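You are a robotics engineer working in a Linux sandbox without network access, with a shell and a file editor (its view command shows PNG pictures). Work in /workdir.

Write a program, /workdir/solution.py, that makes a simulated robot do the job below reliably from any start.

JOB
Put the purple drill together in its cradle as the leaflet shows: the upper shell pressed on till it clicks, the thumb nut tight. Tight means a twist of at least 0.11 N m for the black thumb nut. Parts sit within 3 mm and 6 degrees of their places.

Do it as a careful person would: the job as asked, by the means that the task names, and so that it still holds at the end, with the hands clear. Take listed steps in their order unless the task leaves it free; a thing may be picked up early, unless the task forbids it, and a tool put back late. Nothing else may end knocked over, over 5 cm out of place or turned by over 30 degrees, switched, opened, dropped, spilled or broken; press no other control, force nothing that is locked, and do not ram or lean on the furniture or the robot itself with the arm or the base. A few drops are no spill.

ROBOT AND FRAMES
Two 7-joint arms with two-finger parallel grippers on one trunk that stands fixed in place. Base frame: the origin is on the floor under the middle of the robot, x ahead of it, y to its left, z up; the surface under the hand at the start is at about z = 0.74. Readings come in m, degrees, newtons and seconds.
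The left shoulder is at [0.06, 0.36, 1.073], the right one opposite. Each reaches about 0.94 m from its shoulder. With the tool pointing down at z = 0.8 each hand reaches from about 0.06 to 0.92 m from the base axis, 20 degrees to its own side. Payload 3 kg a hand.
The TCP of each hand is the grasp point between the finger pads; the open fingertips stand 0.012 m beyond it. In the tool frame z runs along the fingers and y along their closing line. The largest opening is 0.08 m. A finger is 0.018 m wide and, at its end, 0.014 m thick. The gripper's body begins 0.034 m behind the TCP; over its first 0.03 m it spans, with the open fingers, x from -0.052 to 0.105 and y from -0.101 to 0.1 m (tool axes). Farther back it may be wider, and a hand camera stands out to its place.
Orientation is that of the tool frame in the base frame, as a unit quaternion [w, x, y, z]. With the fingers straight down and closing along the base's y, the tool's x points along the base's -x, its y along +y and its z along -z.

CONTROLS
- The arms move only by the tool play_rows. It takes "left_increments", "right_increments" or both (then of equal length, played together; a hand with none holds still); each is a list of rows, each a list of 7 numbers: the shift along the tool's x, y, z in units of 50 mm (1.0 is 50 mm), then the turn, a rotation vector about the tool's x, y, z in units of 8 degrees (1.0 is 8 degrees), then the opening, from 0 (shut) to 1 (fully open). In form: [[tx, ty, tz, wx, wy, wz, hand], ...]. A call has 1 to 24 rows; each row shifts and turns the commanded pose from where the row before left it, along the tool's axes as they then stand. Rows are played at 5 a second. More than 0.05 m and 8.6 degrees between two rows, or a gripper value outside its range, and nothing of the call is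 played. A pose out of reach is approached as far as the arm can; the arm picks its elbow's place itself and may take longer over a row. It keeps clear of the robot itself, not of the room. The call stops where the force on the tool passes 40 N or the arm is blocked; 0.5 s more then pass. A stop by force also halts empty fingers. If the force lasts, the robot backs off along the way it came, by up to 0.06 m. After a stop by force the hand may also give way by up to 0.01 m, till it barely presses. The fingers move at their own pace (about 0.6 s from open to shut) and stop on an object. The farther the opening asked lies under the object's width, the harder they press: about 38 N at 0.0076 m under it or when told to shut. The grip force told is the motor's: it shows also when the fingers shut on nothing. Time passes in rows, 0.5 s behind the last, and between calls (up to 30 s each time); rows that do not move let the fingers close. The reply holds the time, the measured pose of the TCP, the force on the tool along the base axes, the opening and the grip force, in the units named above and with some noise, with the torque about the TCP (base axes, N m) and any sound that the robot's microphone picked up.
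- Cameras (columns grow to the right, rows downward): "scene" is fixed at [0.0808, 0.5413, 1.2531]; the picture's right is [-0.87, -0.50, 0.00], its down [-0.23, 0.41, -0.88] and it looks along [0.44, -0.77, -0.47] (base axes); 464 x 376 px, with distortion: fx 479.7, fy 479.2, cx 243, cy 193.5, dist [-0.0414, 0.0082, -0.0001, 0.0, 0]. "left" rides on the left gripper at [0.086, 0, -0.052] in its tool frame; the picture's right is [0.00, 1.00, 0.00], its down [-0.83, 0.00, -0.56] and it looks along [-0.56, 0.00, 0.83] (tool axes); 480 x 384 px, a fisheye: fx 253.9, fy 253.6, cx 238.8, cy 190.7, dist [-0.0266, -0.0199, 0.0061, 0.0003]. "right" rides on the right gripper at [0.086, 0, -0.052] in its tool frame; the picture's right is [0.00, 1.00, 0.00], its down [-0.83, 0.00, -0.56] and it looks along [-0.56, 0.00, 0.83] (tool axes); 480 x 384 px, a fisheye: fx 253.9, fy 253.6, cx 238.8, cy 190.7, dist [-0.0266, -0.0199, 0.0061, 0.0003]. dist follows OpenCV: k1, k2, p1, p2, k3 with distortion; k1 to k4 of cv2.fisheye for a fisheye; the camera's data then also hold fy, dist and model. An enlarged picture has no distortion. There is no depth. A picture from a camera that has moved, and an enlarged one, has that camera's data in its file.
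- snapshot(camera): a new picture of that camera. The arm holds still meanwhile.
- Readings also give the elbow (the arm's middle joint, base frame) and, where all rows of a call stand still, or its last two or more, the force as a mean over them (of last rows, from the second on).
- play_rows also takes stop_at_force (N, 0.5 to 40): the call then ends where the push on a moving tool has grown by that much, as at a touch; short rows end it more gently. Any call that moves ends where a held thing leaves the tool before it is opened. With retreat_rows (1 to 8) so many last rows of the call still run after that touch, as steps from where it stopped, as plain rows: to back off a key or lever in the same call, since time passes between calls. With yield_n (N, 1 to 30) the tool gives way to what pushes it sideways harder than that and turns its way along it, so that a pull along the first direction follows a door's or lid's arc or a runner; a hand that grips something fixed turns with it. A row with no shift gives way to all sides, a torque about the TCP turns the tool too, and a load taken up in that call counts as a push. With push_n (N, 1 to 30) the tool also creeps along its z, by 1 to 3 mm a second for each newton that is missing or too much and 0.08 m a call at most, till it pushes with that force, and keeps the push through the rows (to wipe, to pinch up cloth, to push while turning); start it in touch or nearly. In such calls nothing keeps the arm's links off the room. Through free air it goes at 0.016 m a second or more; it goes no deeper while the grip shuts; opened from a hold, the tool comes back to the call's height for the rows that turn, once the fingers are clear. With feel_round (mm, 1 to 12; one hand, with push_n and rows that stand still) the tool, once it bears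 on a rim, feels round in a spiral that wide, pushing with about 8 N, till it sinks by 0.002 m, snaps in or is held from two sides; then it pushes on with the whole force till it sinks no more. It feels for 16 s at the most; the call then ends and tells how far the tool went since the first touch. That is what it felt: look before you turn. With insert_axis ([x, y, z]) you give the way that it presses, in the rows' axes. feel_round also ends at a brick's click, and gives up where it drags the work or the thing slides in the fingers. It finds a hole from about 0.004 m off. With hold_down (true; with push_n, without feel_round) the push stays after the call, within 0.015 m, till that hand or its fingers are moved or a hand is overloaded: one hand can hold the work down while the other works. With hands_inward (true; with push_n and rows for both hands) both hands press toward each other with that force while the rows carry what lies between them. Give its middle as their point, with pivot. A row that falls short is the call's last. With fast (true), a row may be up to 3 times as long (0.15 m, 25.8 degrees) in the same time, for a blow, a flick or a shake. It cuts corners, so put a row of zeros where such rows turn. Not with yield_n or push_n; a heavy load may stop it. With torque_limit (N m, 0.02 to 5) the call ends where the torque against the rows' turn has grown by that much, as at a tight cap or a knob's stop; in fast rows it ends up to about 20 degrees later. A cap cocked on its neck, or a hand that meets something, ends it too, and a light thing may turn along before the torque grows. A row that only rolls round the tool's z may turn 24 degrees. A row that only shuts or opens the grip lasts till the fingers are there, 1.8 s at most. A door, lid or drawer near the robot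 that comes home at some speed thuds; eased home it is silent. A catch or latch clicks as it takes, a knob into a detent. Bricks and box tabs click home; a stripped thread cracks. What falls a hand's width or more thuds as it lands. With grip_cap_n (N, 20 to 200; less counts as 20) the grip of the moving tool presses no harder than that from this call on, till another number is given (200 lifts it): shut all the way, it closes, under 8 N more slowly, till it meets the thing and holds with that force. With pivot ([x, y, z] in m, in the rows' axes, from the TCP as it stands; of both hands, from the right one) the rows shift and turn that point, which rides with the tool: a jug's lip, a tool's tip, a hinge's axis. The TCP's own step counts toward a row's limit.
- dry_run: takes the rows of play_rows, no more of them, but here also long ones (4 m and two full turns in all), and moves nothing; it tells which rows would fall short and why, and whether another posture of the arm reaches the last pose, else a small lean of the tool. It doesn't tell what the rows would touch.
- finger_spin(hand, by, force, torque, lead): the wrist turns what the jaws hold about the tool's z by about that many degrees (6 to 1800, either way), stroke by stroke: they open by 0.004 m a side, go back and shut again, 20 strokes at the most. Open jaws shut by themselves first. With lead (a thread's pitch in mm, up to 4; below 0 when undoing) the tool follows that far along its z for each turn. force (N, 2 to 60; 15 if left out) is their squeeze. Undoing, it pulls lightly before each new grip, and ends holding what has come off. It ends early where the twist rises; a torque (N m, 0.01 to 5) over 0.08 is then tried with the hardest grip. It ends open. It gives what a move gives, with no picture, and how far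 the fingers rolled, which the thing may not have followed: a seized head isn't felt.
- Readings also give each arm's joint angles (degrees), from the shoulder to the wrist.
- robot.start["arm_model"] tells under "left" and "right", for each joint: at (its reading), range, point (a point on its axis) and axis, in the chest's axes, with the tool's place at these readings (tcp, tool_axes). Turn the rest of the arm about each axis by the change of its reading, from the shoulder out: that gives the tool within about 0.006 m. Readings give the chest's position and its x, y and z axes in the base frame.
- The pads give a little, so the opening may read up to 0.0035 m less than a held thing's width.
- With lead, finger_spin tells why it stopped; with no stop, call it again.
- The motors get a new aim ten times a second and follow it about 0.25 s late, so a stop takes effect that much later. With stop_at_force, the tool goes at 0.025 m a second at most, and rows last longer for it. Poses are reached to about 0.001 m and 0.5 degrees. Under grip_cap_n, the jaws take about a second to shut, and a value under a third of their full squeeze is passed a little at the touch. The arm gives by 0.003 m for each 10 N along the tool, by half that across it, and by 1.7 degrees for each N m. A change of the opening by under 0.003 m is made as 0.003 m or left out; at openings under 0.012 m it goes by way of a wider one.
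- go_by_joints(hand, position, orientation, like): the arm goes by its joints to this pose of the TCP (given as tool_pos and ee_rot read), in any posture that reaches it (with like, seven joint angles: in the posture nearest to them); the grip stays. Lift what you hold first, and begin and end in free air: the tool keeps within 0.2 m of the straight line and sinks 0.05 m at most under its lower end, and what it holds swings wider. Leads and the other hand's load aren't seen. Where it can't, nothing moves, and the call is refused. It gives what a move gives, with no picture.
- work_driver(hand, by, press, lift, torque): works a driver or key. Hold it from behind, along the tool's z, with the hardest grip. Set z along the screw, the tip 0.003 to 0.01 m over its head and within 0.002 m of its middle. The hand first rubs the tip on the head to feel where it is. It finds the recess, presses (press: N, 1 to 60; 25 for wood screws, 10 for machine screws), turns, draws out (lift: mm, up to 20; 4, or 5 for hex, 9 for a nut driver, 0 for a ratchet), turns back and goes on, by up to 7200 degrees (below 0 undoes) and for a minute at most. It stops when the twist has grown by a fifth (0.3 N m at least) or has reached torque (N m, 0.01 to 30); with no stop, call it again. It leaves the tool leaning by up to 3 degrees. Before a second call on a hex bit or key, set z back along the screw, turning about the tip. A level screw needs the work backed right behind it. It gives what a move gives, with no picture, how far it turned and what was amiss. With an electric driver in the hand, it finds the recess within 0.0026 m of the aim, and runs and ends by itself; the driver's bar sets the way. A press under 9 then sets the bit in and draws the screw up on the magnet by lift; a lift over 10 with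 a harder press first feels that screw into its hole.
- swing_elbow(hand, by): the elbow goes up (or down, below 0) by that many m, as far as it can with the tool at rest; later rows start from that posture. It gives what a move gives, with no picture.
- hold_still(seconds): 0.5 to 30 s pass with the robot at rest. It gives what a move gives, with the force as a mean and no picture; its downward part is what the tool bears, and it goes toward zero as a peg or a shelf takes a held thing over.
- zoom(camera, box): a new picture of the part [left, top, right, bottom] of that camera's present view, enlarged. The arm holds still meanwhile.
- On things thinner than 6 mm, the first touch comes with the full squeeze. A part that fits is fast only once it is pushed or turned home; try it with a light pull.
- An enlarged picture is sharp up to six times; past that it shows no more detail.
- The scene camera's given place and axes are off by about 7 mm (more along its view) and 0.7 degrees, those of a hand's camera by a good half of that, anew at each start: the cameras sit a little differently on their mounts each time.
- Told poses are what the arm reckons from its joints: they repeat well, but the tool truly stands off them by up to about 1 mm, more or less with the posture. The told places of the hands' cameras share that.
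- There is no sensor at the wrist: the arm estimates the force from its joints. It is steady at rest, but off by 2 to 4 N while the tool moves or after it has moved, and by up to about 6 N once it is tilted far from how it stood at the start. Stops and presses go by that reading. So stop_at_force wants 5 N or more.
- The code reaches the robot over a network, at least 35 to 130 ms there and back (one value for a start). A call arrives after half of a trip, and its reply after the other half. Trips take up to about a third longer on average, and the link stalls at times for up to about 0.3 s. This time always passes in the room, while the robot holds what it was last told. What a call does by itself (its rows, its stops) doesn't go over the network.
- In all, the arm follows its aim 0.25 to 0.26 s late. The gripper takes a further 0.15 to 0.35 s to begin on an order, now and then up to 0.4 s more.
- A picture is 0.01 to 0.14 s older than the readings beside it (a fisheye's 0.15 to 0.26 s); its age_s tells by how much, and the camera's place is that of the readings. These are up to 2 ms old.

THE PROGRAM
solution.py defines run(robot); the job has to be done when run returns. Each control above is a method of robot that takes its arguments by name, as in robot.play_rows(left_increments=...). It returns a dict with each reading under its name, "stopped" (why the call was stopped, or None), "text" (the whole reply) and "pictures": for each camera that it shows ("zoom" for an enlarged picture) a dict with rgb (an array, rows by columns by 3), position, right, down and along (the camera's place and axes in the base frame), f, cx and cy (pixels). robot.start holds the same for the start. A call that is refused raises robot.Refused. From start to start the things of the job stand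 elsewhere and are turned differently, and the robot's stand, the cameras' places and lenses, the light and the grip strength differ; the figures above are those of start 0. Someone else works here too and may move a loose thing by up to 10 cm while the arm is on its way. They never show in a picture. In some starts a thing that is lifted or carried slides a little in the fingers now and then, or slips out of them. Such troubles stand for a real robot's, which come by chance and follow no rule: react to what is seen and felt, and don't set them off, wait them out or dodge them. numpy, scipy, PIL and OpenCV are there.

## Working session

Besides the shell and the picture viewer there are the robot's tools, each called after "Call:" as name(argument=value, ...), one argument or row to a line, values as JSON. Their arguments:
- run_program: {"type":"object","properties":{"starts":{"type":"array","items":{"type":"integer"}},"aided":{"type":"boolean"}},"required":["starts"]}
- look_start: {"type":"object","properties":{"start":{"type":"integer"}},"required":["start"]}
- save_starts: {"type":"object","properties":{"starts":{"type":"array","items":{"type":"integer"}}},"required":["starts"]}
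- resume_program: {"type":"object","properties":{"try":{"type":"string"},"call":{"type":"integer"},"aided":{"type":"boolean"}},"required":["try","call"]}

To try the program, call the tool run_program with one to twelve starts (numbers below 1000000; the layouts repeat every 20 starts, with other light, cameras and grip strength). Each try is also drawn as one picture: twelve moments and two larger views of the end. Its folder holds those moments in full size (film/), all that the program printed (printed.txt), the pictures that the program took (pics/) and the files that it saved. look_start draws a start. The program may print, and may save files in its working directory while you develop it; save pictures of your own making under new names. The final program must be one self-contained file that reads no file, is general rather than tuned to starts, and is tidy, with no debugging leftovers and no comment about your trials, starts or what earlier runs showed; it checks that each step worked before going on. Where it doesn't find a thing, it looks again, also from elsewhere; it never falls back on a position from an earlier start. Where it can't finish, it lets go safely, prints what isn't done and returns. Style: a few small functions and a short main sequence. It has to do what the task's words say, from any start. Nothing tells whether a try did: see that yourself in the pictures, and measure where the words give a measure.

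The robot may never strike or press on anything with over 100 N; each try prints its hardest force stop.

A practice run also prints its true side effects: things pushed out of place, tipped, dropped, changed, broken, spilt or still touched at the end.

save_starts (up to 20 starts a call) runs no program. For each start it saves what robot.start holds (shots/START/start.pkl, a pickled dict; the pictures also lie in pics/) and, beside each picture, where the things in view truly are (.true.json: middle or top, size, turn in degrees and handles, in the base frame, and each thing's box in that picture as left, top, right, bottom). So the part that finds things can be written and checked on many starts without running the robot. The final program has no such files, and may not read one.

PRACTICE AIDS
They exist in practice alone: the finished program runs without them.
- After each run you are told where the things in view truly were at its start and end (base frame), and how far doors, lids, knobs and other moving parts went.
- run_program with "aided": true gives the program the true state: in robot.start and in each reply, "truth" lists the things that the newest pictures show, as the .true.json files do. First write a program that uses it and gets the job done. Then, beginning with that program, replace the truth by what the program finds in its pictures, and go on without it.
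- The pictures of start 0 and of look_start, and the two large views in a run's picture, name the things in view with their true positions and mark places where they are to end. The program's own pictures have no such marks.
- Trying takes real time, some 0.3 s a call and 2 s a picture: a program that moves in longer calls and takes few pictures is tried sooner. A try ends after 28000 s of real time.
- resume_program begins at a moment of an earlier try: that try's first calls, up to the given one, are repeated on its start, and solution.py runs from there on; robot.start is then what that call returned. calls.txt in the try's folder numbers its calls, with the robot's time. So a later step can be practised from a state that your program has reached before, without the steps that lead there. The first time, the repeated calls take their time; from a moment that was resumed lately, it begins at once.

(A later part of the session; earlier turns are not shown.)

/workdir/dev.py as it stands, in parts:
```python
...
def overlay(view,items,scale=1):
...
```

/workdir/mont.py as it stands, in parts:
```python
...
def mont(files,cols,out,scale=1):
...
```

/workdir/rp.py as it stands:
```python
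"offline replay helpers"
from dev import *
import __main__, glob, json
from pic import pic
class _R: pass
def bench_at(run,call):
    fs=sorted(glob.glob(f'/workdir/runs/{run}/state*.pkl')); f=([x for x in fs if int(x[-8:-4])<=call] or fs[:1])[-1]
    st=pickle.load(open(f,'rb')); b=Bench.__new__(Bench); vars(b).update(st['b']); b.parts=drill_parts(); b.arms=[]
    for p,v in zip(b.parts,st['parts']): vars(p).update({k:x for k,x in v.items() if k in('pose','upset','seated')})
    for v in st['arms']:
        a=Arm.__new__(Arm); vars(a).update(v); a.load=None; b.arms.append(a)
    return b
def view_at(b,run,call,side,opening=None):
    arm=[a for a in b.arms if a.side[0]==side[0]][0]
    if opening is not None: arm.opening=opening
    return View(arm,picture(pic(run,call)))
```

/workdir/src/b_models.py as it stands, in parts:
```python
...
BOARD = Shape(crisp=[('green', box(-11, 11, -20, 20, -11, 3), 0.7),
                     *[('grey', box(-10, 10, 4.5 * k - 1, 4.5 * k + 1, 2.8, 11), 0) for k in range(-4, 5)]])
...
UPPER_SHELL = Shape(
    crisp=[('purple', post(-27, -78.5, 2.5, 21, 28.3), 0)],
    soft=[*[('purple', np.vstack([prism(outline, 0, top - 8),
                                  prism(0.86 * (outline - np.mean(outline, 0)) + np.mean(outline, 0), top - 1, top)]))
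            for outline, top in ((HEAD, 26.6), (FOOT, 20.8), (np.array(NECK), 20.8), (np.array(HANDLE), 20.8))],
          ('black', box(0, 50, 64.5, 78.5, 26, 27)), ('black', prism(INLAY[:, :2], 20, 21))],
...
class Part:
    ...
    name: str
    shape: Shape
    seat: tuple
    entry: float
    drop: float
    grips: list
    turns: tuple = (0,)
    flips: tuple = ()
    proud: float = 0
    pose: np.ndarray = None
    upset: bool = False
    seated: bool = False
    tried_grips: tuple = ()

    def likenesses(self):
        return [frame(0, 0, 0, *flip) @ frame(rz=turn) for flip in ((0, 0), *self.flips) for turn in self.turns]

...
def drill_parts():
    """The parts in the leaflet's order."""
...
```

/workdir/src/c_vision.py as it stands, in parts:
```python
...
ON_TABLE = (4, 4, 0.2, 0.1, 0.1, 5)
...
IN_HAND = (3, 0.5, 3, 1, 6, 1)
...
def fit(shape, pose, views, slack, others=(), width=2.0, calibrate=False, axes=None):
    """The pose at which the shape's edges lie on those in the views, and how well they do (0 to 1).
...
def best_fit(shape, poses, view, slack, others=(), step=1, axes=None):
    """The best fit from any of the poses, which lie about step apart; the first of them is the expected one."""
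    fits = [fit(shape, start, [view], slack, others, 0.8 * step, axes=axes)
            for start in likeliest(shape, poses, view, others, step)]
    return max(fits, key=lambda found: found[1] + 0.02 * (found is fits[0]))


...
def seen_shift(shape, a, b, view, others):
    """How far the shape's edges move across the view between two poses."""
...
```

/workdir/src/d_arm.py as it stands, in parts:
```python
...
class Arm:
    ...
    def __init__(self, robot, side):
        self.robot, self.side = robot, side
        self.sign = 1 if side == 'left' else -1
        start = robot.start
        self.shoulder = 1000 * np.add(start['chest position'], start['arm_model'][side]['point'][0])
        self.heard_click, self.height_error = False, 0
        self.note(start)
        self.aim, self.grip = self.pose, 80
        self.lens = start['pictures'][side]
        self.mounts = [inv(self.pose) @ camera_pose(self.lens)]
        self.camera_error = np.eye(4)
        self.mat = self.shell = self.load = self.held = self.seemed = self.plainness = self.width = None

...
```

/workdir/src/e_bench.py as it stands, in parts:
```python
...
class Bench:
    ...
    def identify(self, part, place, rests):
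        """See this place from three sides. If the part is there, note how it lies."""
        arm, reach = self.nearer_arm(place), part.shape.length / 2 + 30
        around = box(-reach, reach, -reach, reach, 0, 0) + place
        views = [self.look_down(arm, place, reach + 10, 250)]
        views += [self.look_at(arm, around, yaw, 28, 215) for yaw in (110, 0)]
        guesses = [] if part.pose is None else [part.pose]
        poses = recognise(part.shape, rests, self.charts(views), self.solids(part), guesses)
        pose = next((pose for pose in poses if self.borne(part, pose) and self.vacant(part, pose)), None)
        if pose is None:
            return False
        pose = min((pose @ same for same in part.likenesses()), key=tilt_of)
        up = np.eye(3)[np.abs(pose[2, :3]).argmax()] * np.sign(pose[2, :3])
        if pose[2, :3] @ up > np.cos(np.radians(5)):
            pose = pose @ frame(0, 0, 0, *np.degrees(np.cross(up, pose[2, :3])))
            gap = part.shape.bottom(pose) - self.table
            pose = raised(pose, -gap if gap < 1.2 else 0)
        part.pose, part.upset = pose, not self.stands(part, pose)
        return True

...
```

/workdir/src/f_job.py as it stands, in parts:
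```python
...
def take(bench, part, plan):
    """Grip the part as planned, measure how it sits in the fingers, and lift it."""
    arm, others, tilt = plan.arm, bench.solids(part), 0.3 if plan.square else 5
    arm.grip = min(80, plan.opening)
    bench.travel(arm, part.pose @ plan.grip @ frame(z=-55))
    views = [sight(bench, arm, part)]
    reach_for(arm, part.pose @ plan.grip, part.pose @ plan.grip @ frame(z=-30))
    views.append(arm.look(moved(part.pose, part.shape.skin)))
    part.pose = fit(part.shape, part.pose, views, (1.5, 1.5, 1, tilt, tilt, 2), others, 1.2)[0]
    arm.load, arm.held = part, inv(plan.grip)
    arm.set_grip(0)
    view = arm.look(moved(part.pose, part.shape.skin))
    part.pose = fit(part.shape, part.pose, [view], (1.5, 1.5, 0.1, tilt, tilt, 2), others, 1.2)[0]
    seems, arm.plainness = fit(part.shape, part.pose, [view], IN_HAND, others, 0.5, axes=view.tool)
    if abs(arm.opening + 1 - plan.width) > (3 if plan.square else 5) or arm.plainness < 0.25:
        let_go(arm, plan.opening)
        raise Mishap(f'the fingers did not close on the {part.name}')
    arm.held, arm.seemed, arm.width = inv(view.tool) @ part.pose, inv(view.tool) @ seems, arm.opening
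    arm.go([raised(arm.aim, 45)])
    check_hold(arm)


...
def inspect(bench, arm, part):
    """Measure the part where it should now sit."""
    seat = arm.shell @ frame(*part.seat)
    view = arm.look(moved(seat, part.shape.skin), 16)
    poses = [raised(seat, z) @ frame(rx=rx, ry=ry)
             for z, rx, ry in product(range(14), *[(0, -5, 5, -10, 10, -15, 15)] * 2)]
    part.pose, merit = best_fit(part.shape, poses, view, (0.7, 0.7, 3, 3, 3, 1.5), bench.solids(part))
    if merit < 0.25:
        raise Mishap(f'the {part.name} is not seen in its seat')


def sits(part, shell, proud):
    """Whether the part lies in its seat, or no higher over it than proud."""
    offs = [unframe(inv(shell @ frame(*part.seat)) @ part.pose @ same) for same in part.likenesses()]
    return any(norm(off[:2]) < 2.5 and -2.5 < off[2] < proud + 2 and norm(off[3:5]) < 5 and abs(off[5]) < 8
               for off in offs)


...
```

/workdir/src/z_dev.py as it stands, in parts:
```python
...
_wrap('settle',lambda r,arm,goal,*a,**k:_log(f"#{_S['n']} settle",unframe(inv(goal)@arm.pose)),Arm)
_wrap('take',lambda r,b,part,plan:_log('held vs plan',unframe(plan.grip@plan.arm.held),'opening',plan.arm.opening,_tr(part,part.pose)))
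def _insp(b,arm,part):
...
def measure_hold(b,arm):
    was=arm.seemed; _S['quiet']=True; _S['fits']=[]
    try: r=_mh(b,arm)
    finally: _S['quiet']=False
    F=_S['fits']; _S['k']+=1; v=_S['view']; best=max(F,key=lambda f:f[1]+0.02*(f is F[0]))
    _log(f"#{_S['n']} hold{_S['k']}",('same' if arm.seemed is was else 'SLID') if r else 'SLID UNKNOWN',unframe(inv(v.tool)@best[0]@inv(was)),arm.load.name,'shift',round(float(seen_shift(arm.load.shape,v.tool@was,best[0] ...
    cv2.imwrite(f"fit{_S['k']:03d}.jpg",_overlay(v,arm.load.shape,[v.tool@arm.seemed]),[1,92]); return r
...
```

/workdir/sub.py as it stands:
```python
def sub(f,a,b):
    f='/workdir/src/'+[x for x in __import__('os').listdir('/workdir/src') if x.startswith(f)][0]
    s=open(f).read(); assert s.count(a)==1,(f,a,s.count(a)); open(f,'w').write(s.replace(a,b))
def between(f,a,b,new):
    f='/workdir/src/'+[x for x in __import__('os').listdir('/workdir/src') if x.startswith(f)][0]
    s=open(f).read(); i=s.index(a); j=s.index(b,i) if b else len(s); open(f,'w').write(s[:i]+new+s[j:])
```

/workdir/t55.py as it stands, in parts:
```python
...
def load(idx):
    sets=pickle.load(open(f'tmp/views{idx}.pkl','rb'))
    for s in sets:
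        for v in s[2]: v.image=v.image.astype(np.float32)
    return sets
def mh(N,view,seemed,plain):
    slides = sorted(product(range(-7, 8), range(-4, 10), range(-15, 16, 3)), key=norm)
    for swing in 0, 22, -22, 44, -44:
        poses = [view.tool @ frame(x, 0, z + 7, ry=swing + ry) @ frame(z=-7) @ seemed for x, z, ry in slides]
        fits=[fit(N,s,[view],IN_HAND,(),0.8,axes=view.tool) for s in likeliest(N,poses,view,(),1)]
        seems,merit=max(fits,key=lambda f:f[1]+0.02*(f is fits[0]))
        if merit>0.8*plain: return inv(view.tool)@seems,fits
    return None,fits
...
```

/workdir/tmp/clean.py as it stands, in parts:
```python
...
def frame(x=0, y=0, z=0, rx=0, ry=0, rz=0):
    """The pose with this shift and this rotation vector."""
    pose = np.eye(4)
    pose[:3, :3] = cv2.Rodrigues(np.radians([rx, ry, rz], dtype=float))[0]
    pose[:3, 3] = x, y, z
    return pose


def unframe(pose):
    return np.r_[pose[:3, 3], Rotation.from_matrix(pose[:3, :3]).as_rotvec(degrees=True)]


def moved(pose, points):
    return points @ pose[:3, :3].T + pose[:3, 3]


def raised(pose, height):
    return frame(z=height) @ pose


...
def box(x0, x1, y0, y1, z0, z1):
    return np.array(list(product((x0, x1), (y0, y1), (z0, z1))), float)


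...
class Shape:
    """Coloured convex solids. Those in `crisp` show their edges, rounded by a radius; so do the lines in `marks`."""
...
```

View /workdir/tmp/m.png

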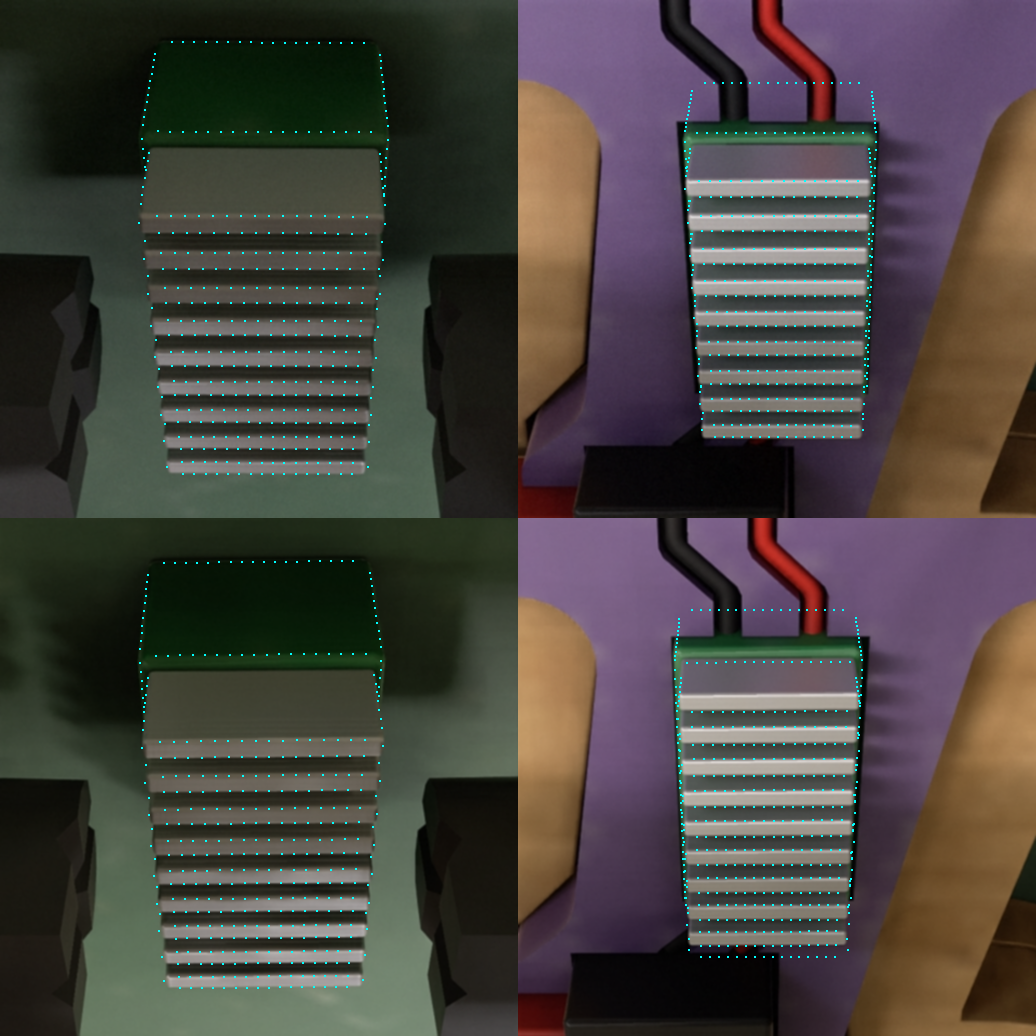

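```bash
cd /workdir && python - <<'E'
from sub import *
between('b',"BOARD = Shape","LIGHT = ","""BOARD = Shape(crisp=[('green', box(-11, 11, -20, 20, -11, 2.2), 0.8),
                     *[('grey', box(-10, 10, y - 1.1, y + 1.1, 2, 11), 0) for y in 4.44 * np.arange(-4, 5)]])

""")
between('b',"LIGHT = Shape","CONTACTS = ","""LIGHT = Shape(crisp=[('grey', box(-8, 8, -9, 9, -9.85, 9.85), 0.55), ('yellow', box(7, 17.9, -5, 5, -4.9, 4.9), 1.8)])

""")
E
cat > t60.py <<'E'
from t55 import *
exec(open('src/f_job.py').read())
for idx in map(int,sys.argv[1:]):
    part=drill_parts()[idx]; sets=load(idx)
    for variant in 0,1:
        O=[];bad=0
        for run,pose,vs,others,seat in sets:
            poses=[raised(seat,z)@frame(rx=rx,ry=ry) for z,rx,ry in product(range(14),*[(0,-5,5,-10,10,-15,15)]*2)]
            if variant: poses+=[seat@frame(x,y,z) for x,y,z in product((-1.4,-.7,0,.7,1.4),(-1.4,-.7,0,.7,1.4),range(part.proud+1))]
            part.pose,m=best_fit(part.shape,poses,vs[4],(0.7,0.7,3,3,3,1.5),others)
            o=unframe(inv(seat)@part.pose); O.append((norm(o[:2]),abs(o[2]),norm(o[3:5]),m)); bad+=not sits(part,seat@inv(frame(*part.seat)),part.proud)
        print(part.name,variant,'false alarms',bad,np.mean(O,0).round(2),np.max(O,0).round(1),flush=True)
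E
export OMP_NUM_THREADS=1; time (python t60.py 4 0 2 6 8 > tmp/o1 & python t60.py 5 9 1 3 7 > tmp/o2; wait); cat tmp/o1 tmp/o2
```

```text
speed board 0 false alarms 5 [1.17 1.05 0.88 0.86] [3.7 4.4 3.  0.9]
speed board 1 false alarms 0 [0.87 0.31 0.49 0.88] [2.1 1.  0.9 0.9]
gearbox 0 false alarms 0 [0.81 0.48 0.72 0.55] [1.7 1.1 1.2 0.7]
gearbox 1 false alarms 0 [0.91 0.49 0.64 0.57] [2.2 1.1 0.8 0.7]
trigger switch 0 false alarms 0 [0.58 0.2  0.48 0.77] [1.3 0.5 0.7 0.8]
trigger switch 1 false alarms 0 [0.58 0.2  0.48 0.77] [1.3 0.5 0.7 0.8]
contact block 0 false alarms 0 [0.83 0.24 0.51 0.78] [1.3 0.7 0.7 0.8]
contact block 1 false alarms 0 [0.86 0.2  0.5  0.79] [1.5 0.7 0.7 0.8]
bit holder 0 false alarms 0 [0.64 0.14 0.15 0.86] [1.4 0.6 0.5 0.9]
bit holder 1 false alarms 0 [0.64 0.14 0.15 0.86] [1.4 0.6 0.5 0.9]
work light 0 false alarms 0 [0.96 0.25 1.63 0.83] [2.3 1.  2.6 0.9]
work light 1 false alarms 0 [0.96 0.25 1.62 0.83] [2.3 1.  2.6 0.9]
thumb nut 0 false alarms 0 [0.78 4.82 1.41 0.58] [1.3 5.2 2.7 0.7]
thumb nut 1 false alarms 0 [0.8  4.82 1.3  0.58] [1.5 5.4 2.3 0.7]
motor 0 false alarms 0 [0.69 0.42 0.66 0.71] [1.6 0.9 4.3 0.8]
motor 1 false alarms 0 [0.84 0.4  0.46 0.72] [1.8 0.9 0.9 0.8]
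direction slider 0 false alarms 0 [0.7  0.47 0.58 0.69] [1.7 1.3 1.6 0.8]
direction slider 1 false alarms 0 [0.72 0.41 0.56 0.69] [2.1 1.1 1.6 0.8]
upper shell 0 false alarms 0 [0.51 1.37 0.21 0.84] [0.8 1.8 0.4 0.9]
upper shell 1 false alarms 0 [0.52 1.36 0.22 0.84] [0.9 1.8 0.4 0.9]
real	0m57.322s
user	1m39.115s
sys	0m2.240s
```

```bash
cd /workdir && python - <<'E'
from sub import *
sub('f',"""    part.pose = fit(part.shape, part.pose, [view], (1.5, 1.5, 0.1, tilt, tilt, 2), others, 1.2)[0]
    seems, arm.plainness = fit(part.shape, part.pose, [view], IN_HAND, others, 0.5, axes=view.tool)
""","""    part.pose, arm.plainness = fit(part.shape, part.pose, [view], (1.5, 1.5, 0.1, tilt, tilt, 2), others, 1.2)
""")
sub('f',"    arm.held, arm.seemed, arm.width = inv(view.tool) @ part.pose, inv(view.tool) @ seems, arm.opening\n","    arm.held, arm.width = inv(view.tool) @ part.pose, arm.opening\n")
between('f',"        poses = [view.tool @ frame(x, 0, z + 7","            return True","""        poses = [view.tool @ frame(x, 0, z + 7, ry=swing + ry) @ frame(z=-7) @ arm.held for x, z, ry in slides]
        pose, merit = best_fit(shape, poses, view, IN_HAND, others, axes=view.tool)
        if merit > 0.8 * arm.plainness:
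            if seen_shift(shape, view.tool @ arm.held, pose, view, others) > (0.8 if shape is UPPER_SHELL else 1.2):
                arm.held = inv(view.tool) @ pose
""")
sub('f',"""             for z, rx, ry in product(range(14), *[(0, -5, 5, -10, 10, -15, 15)] * 2)]
""","""             for z, rx, ry in product(range(14), *[(0, -5, 5, -10, 10, -15, 15)] * 2)]
    poses += [seat @ frame(*shift) for shift in product(*[np.linspace(-1.4, 1.4, 5)] * 2, range(part.proud + 1))]
""")
sub('d',"self.held = self.seemed = self.plainness","self.held = self.plainness")
sub('b',"    proud: float = 0","    proud: int = 0")
s=open('/workdir/src/z_dev.py').read().replace('arm.seemed','arm.held'); open('/workdir/src/z_dev.py','w').write(s)
E
grep -n seemed src/*.py
cat > t61.py <<'E'
from t55 import *
for idx in map(int,sys.argv[1:]):
    part=drill_parts()[idx]; N=part.shape; rng=np.random.default_rng(1); errs=[]; sh=[]; ratio=[]
    for run,pose,vs,others,seat in load(idx):
        p=best_fit(N,[frame(*s)@pose for s in sorted(product(np.arange(-6,6.1,1.5),repeat=2),key=norm)],vs[0],ON_TABLE,others,2)[0]
        p,m=fit(N,p,vs[:2],(1.5,1.5,1,.3,.3,2),others,1.2)
        p2,pl=fit(N,p,[vs[2]],(1.5,1.5,.1,.3,.3,2),others,1.2); held=inv(vs[2].tool)@p2
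        r,fits=mh(N,vs[3],held,pl); ratio.append(max(f[1] for f in fits)/pl)
        sh.append(99 if r is None else seen_shift(N,vs[3].tool@held,vs[3].tool@r,vs[3],()))
        sl=frame(rng.uniform(-2,2),0,rng.uniform(0,5)+7,ry=rng.uniform(-6,6))@frame(z=-7)
        r=mh(N,vs[3],inv(sl)@held,pl)[0]
        errs.append(99 if r is None else np.abs(moved(inv(held)@r,N.corners)-N.corners)[:,:2].max())
    print(part.name,'shift with no slide',np.sort(sh)[[10,-3,-2,-1]].round(2),'ratio',np.sort(ratio)[:2].round(2),'slide error',np.sort(errs)[[10,-3,-2,-1]].round(2),flush=True)
E
export OMP_NUM_THREADS=1; time (python t61.py 4 0 2 6 8 > tmp/o1 & python t61.py 5 9 1 3 7 > tmp/o2; wait); cat tmp/o1 tmp/o2
```

```text
src/e_bench.py:230:    seemed = [best_fit(LOWER_SHELL, [frame(*view.pose[:3, :3] @ shift) @ pose for shift in shifts], view,
src/e_bench.py:235:                for view, seen in zip(views, seemed)]
speed board shift with no slide [0.11 0.24 1.24 1.58] ratio [0.95 1.  ] slide error [0.4  0.99 1.19 1.22]
gearbox shift with no slide [0.11 0.17 0.18 0.33] ratio [0.9 0.9] slide error [0.17 0.36 0.44 0.46]
trigger switch shift with no slide [0.13 0.24 0.29 0.35] ratio [0.96 0.96] slide error [0.43 0.72 0.83 1.18]
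contact block shift with no slide [0.21 0.44 0.44 0.69] ratio [0.96 0.99] slide error [0.6  1.25 1.53 2.24]
bit holder shift with no slide [0.08 0.14 0.14 0.97] ratio [0.94 0.94] slide error [0.27 0.42 0.53 0.79]
work light shift with no slide [0.12 0.57 0.58 0.62] ratio [0.94 0.96] slide error [0.34 0.87 1.06 1.06]
thumb nut shift with no slide [0.06 0.16 0.16 0.31] ratio [0.91 0.92] slide error [0.23 0.64 0.76 1.01]
motor shift with no slide [0.08 0.18 0.2  0.21] ratio [0.9  0.91] slide error [0.15 0.4  0.43 0.44]
direction slider shift with no slide [0.22 0.49 0.61 0.67] ratio [0.98 1.01] slide error [0.64 1.63 1.8  2.57]
upper shell shift with no slide [0.09 0.18 0.22 0.27] ratio [0.99 0.99] slide error [0.12 0.26 0.33 0.44]
real	1m42.144s
user	3m0.227s
sys	0m3.497s
```

```bash
cd /workdir && cat > t62.py <<'E'
from t55 import *
N=BOARD; ims=[]
for run,pose,vs,others,seat in load(4):
    p0=best_fit(N,[frame(*s)@pose for s in sorted(product(np.arange(-6,6.1,1.5),repeat=2),key=norm)],vs[0],ON_TABLE,others,2)[0]
    p,m=fit(N,p0,vs[:2],(1.5,1.5,1,.3,.3,2),others,1.2)
    p2,pl=fit(N,p,[vs[2]],(1.5,1.5,.1,.3,.3,2),others,1.2); held=inv(vs[2].tool)@p2
    r,fits=mh(N,vs[3],held,pl); s=seen_shift(N,vs[3].tool@held,vs[3].tool@r,vs[3],())
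    if s>0.5:
        print(run,round(s,2),round(m,2),round(pl,2),unframe(inv(p0)@p).round(1),unframe(inv(p)@p2).round(1),unframe(inv(held)@r).round(1),[round(f[1],2) for f in fits])
        for v,q in (vs[2],p2),(vs[3],vs[3].tool@held),(vs[3],vs[3].tool@r):
            im=overlay(v,[(N,q)],1.08); mask=cv2.dilate(np.uint8((im==(255,255,0)).all(2)),np.ones((2,2)))>0; im[mask]=(255,255,0); ims.append(im)
mont(ims,3,'tmp/m.png',1)
E
OMP_NUM_THREADS=1 python t62.py
```

```text
033_start114 1.24 0.77 0.76 [-0.  -0.5  0.7  0.3 -0.   0.2] [-0.5  0.2 -0.1  0.1 -0.1 -0.1] [ 0.   0.8 -1.9 -0.  -0.  -0.1] [np.float64(0.8), np.float64(0.84), np.float64(0.83), np.float64(0.8), np.float64(0.53), np.float64(0.53), np.float64(0.72)]
034_start122 1.58 0.84 0.82 [ 0.  -0.   0.  -0.2  0.2 -0.3] [-0.4 -0.1  0.   0.1  0.2 -0.1] [-0.2 -0.5 -2.1 -0.6  0.  -0.5] [np.float64(0.78), np.float64(0.84), np.float64(0.84), np.float64(0.63), np.float64(0.73), np.float64(0.56), np.float64(0.68)]
```

View /workdir/tmp/m.png

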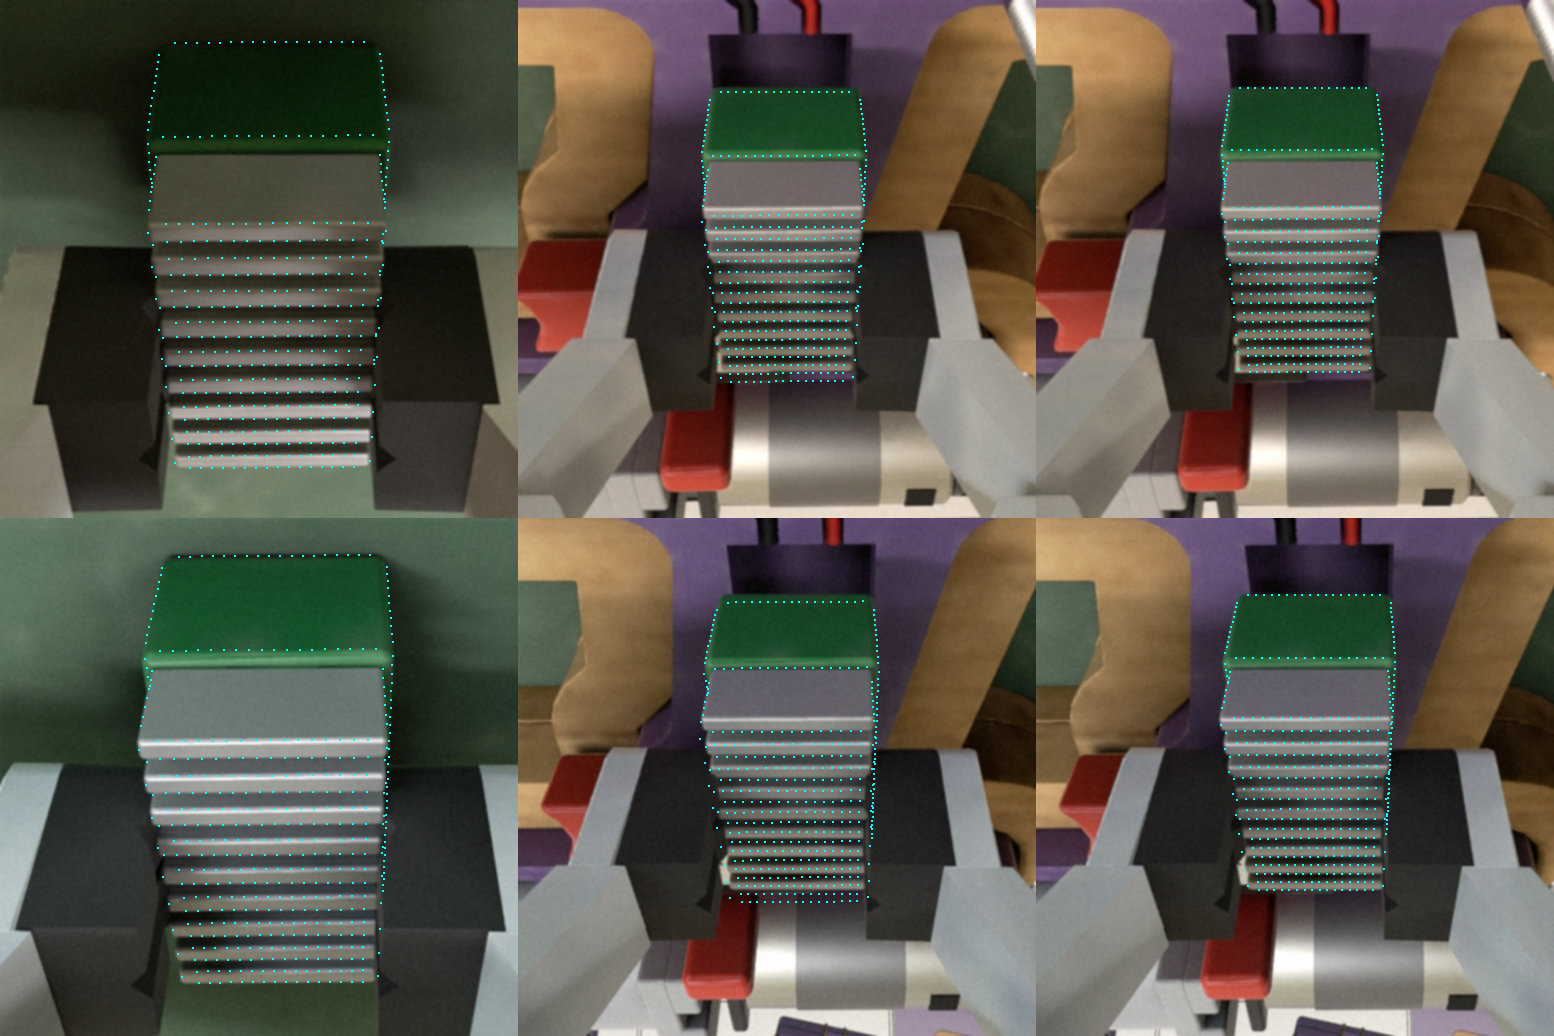

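```bash
cd /workdir && rm -f tmp/views*.pkl tmp/nutviews.pkl; cp -r src src_bak8; ./mk && awk 'length>120' src/[a-f]_*.py | wc -l
```

```text
0
```

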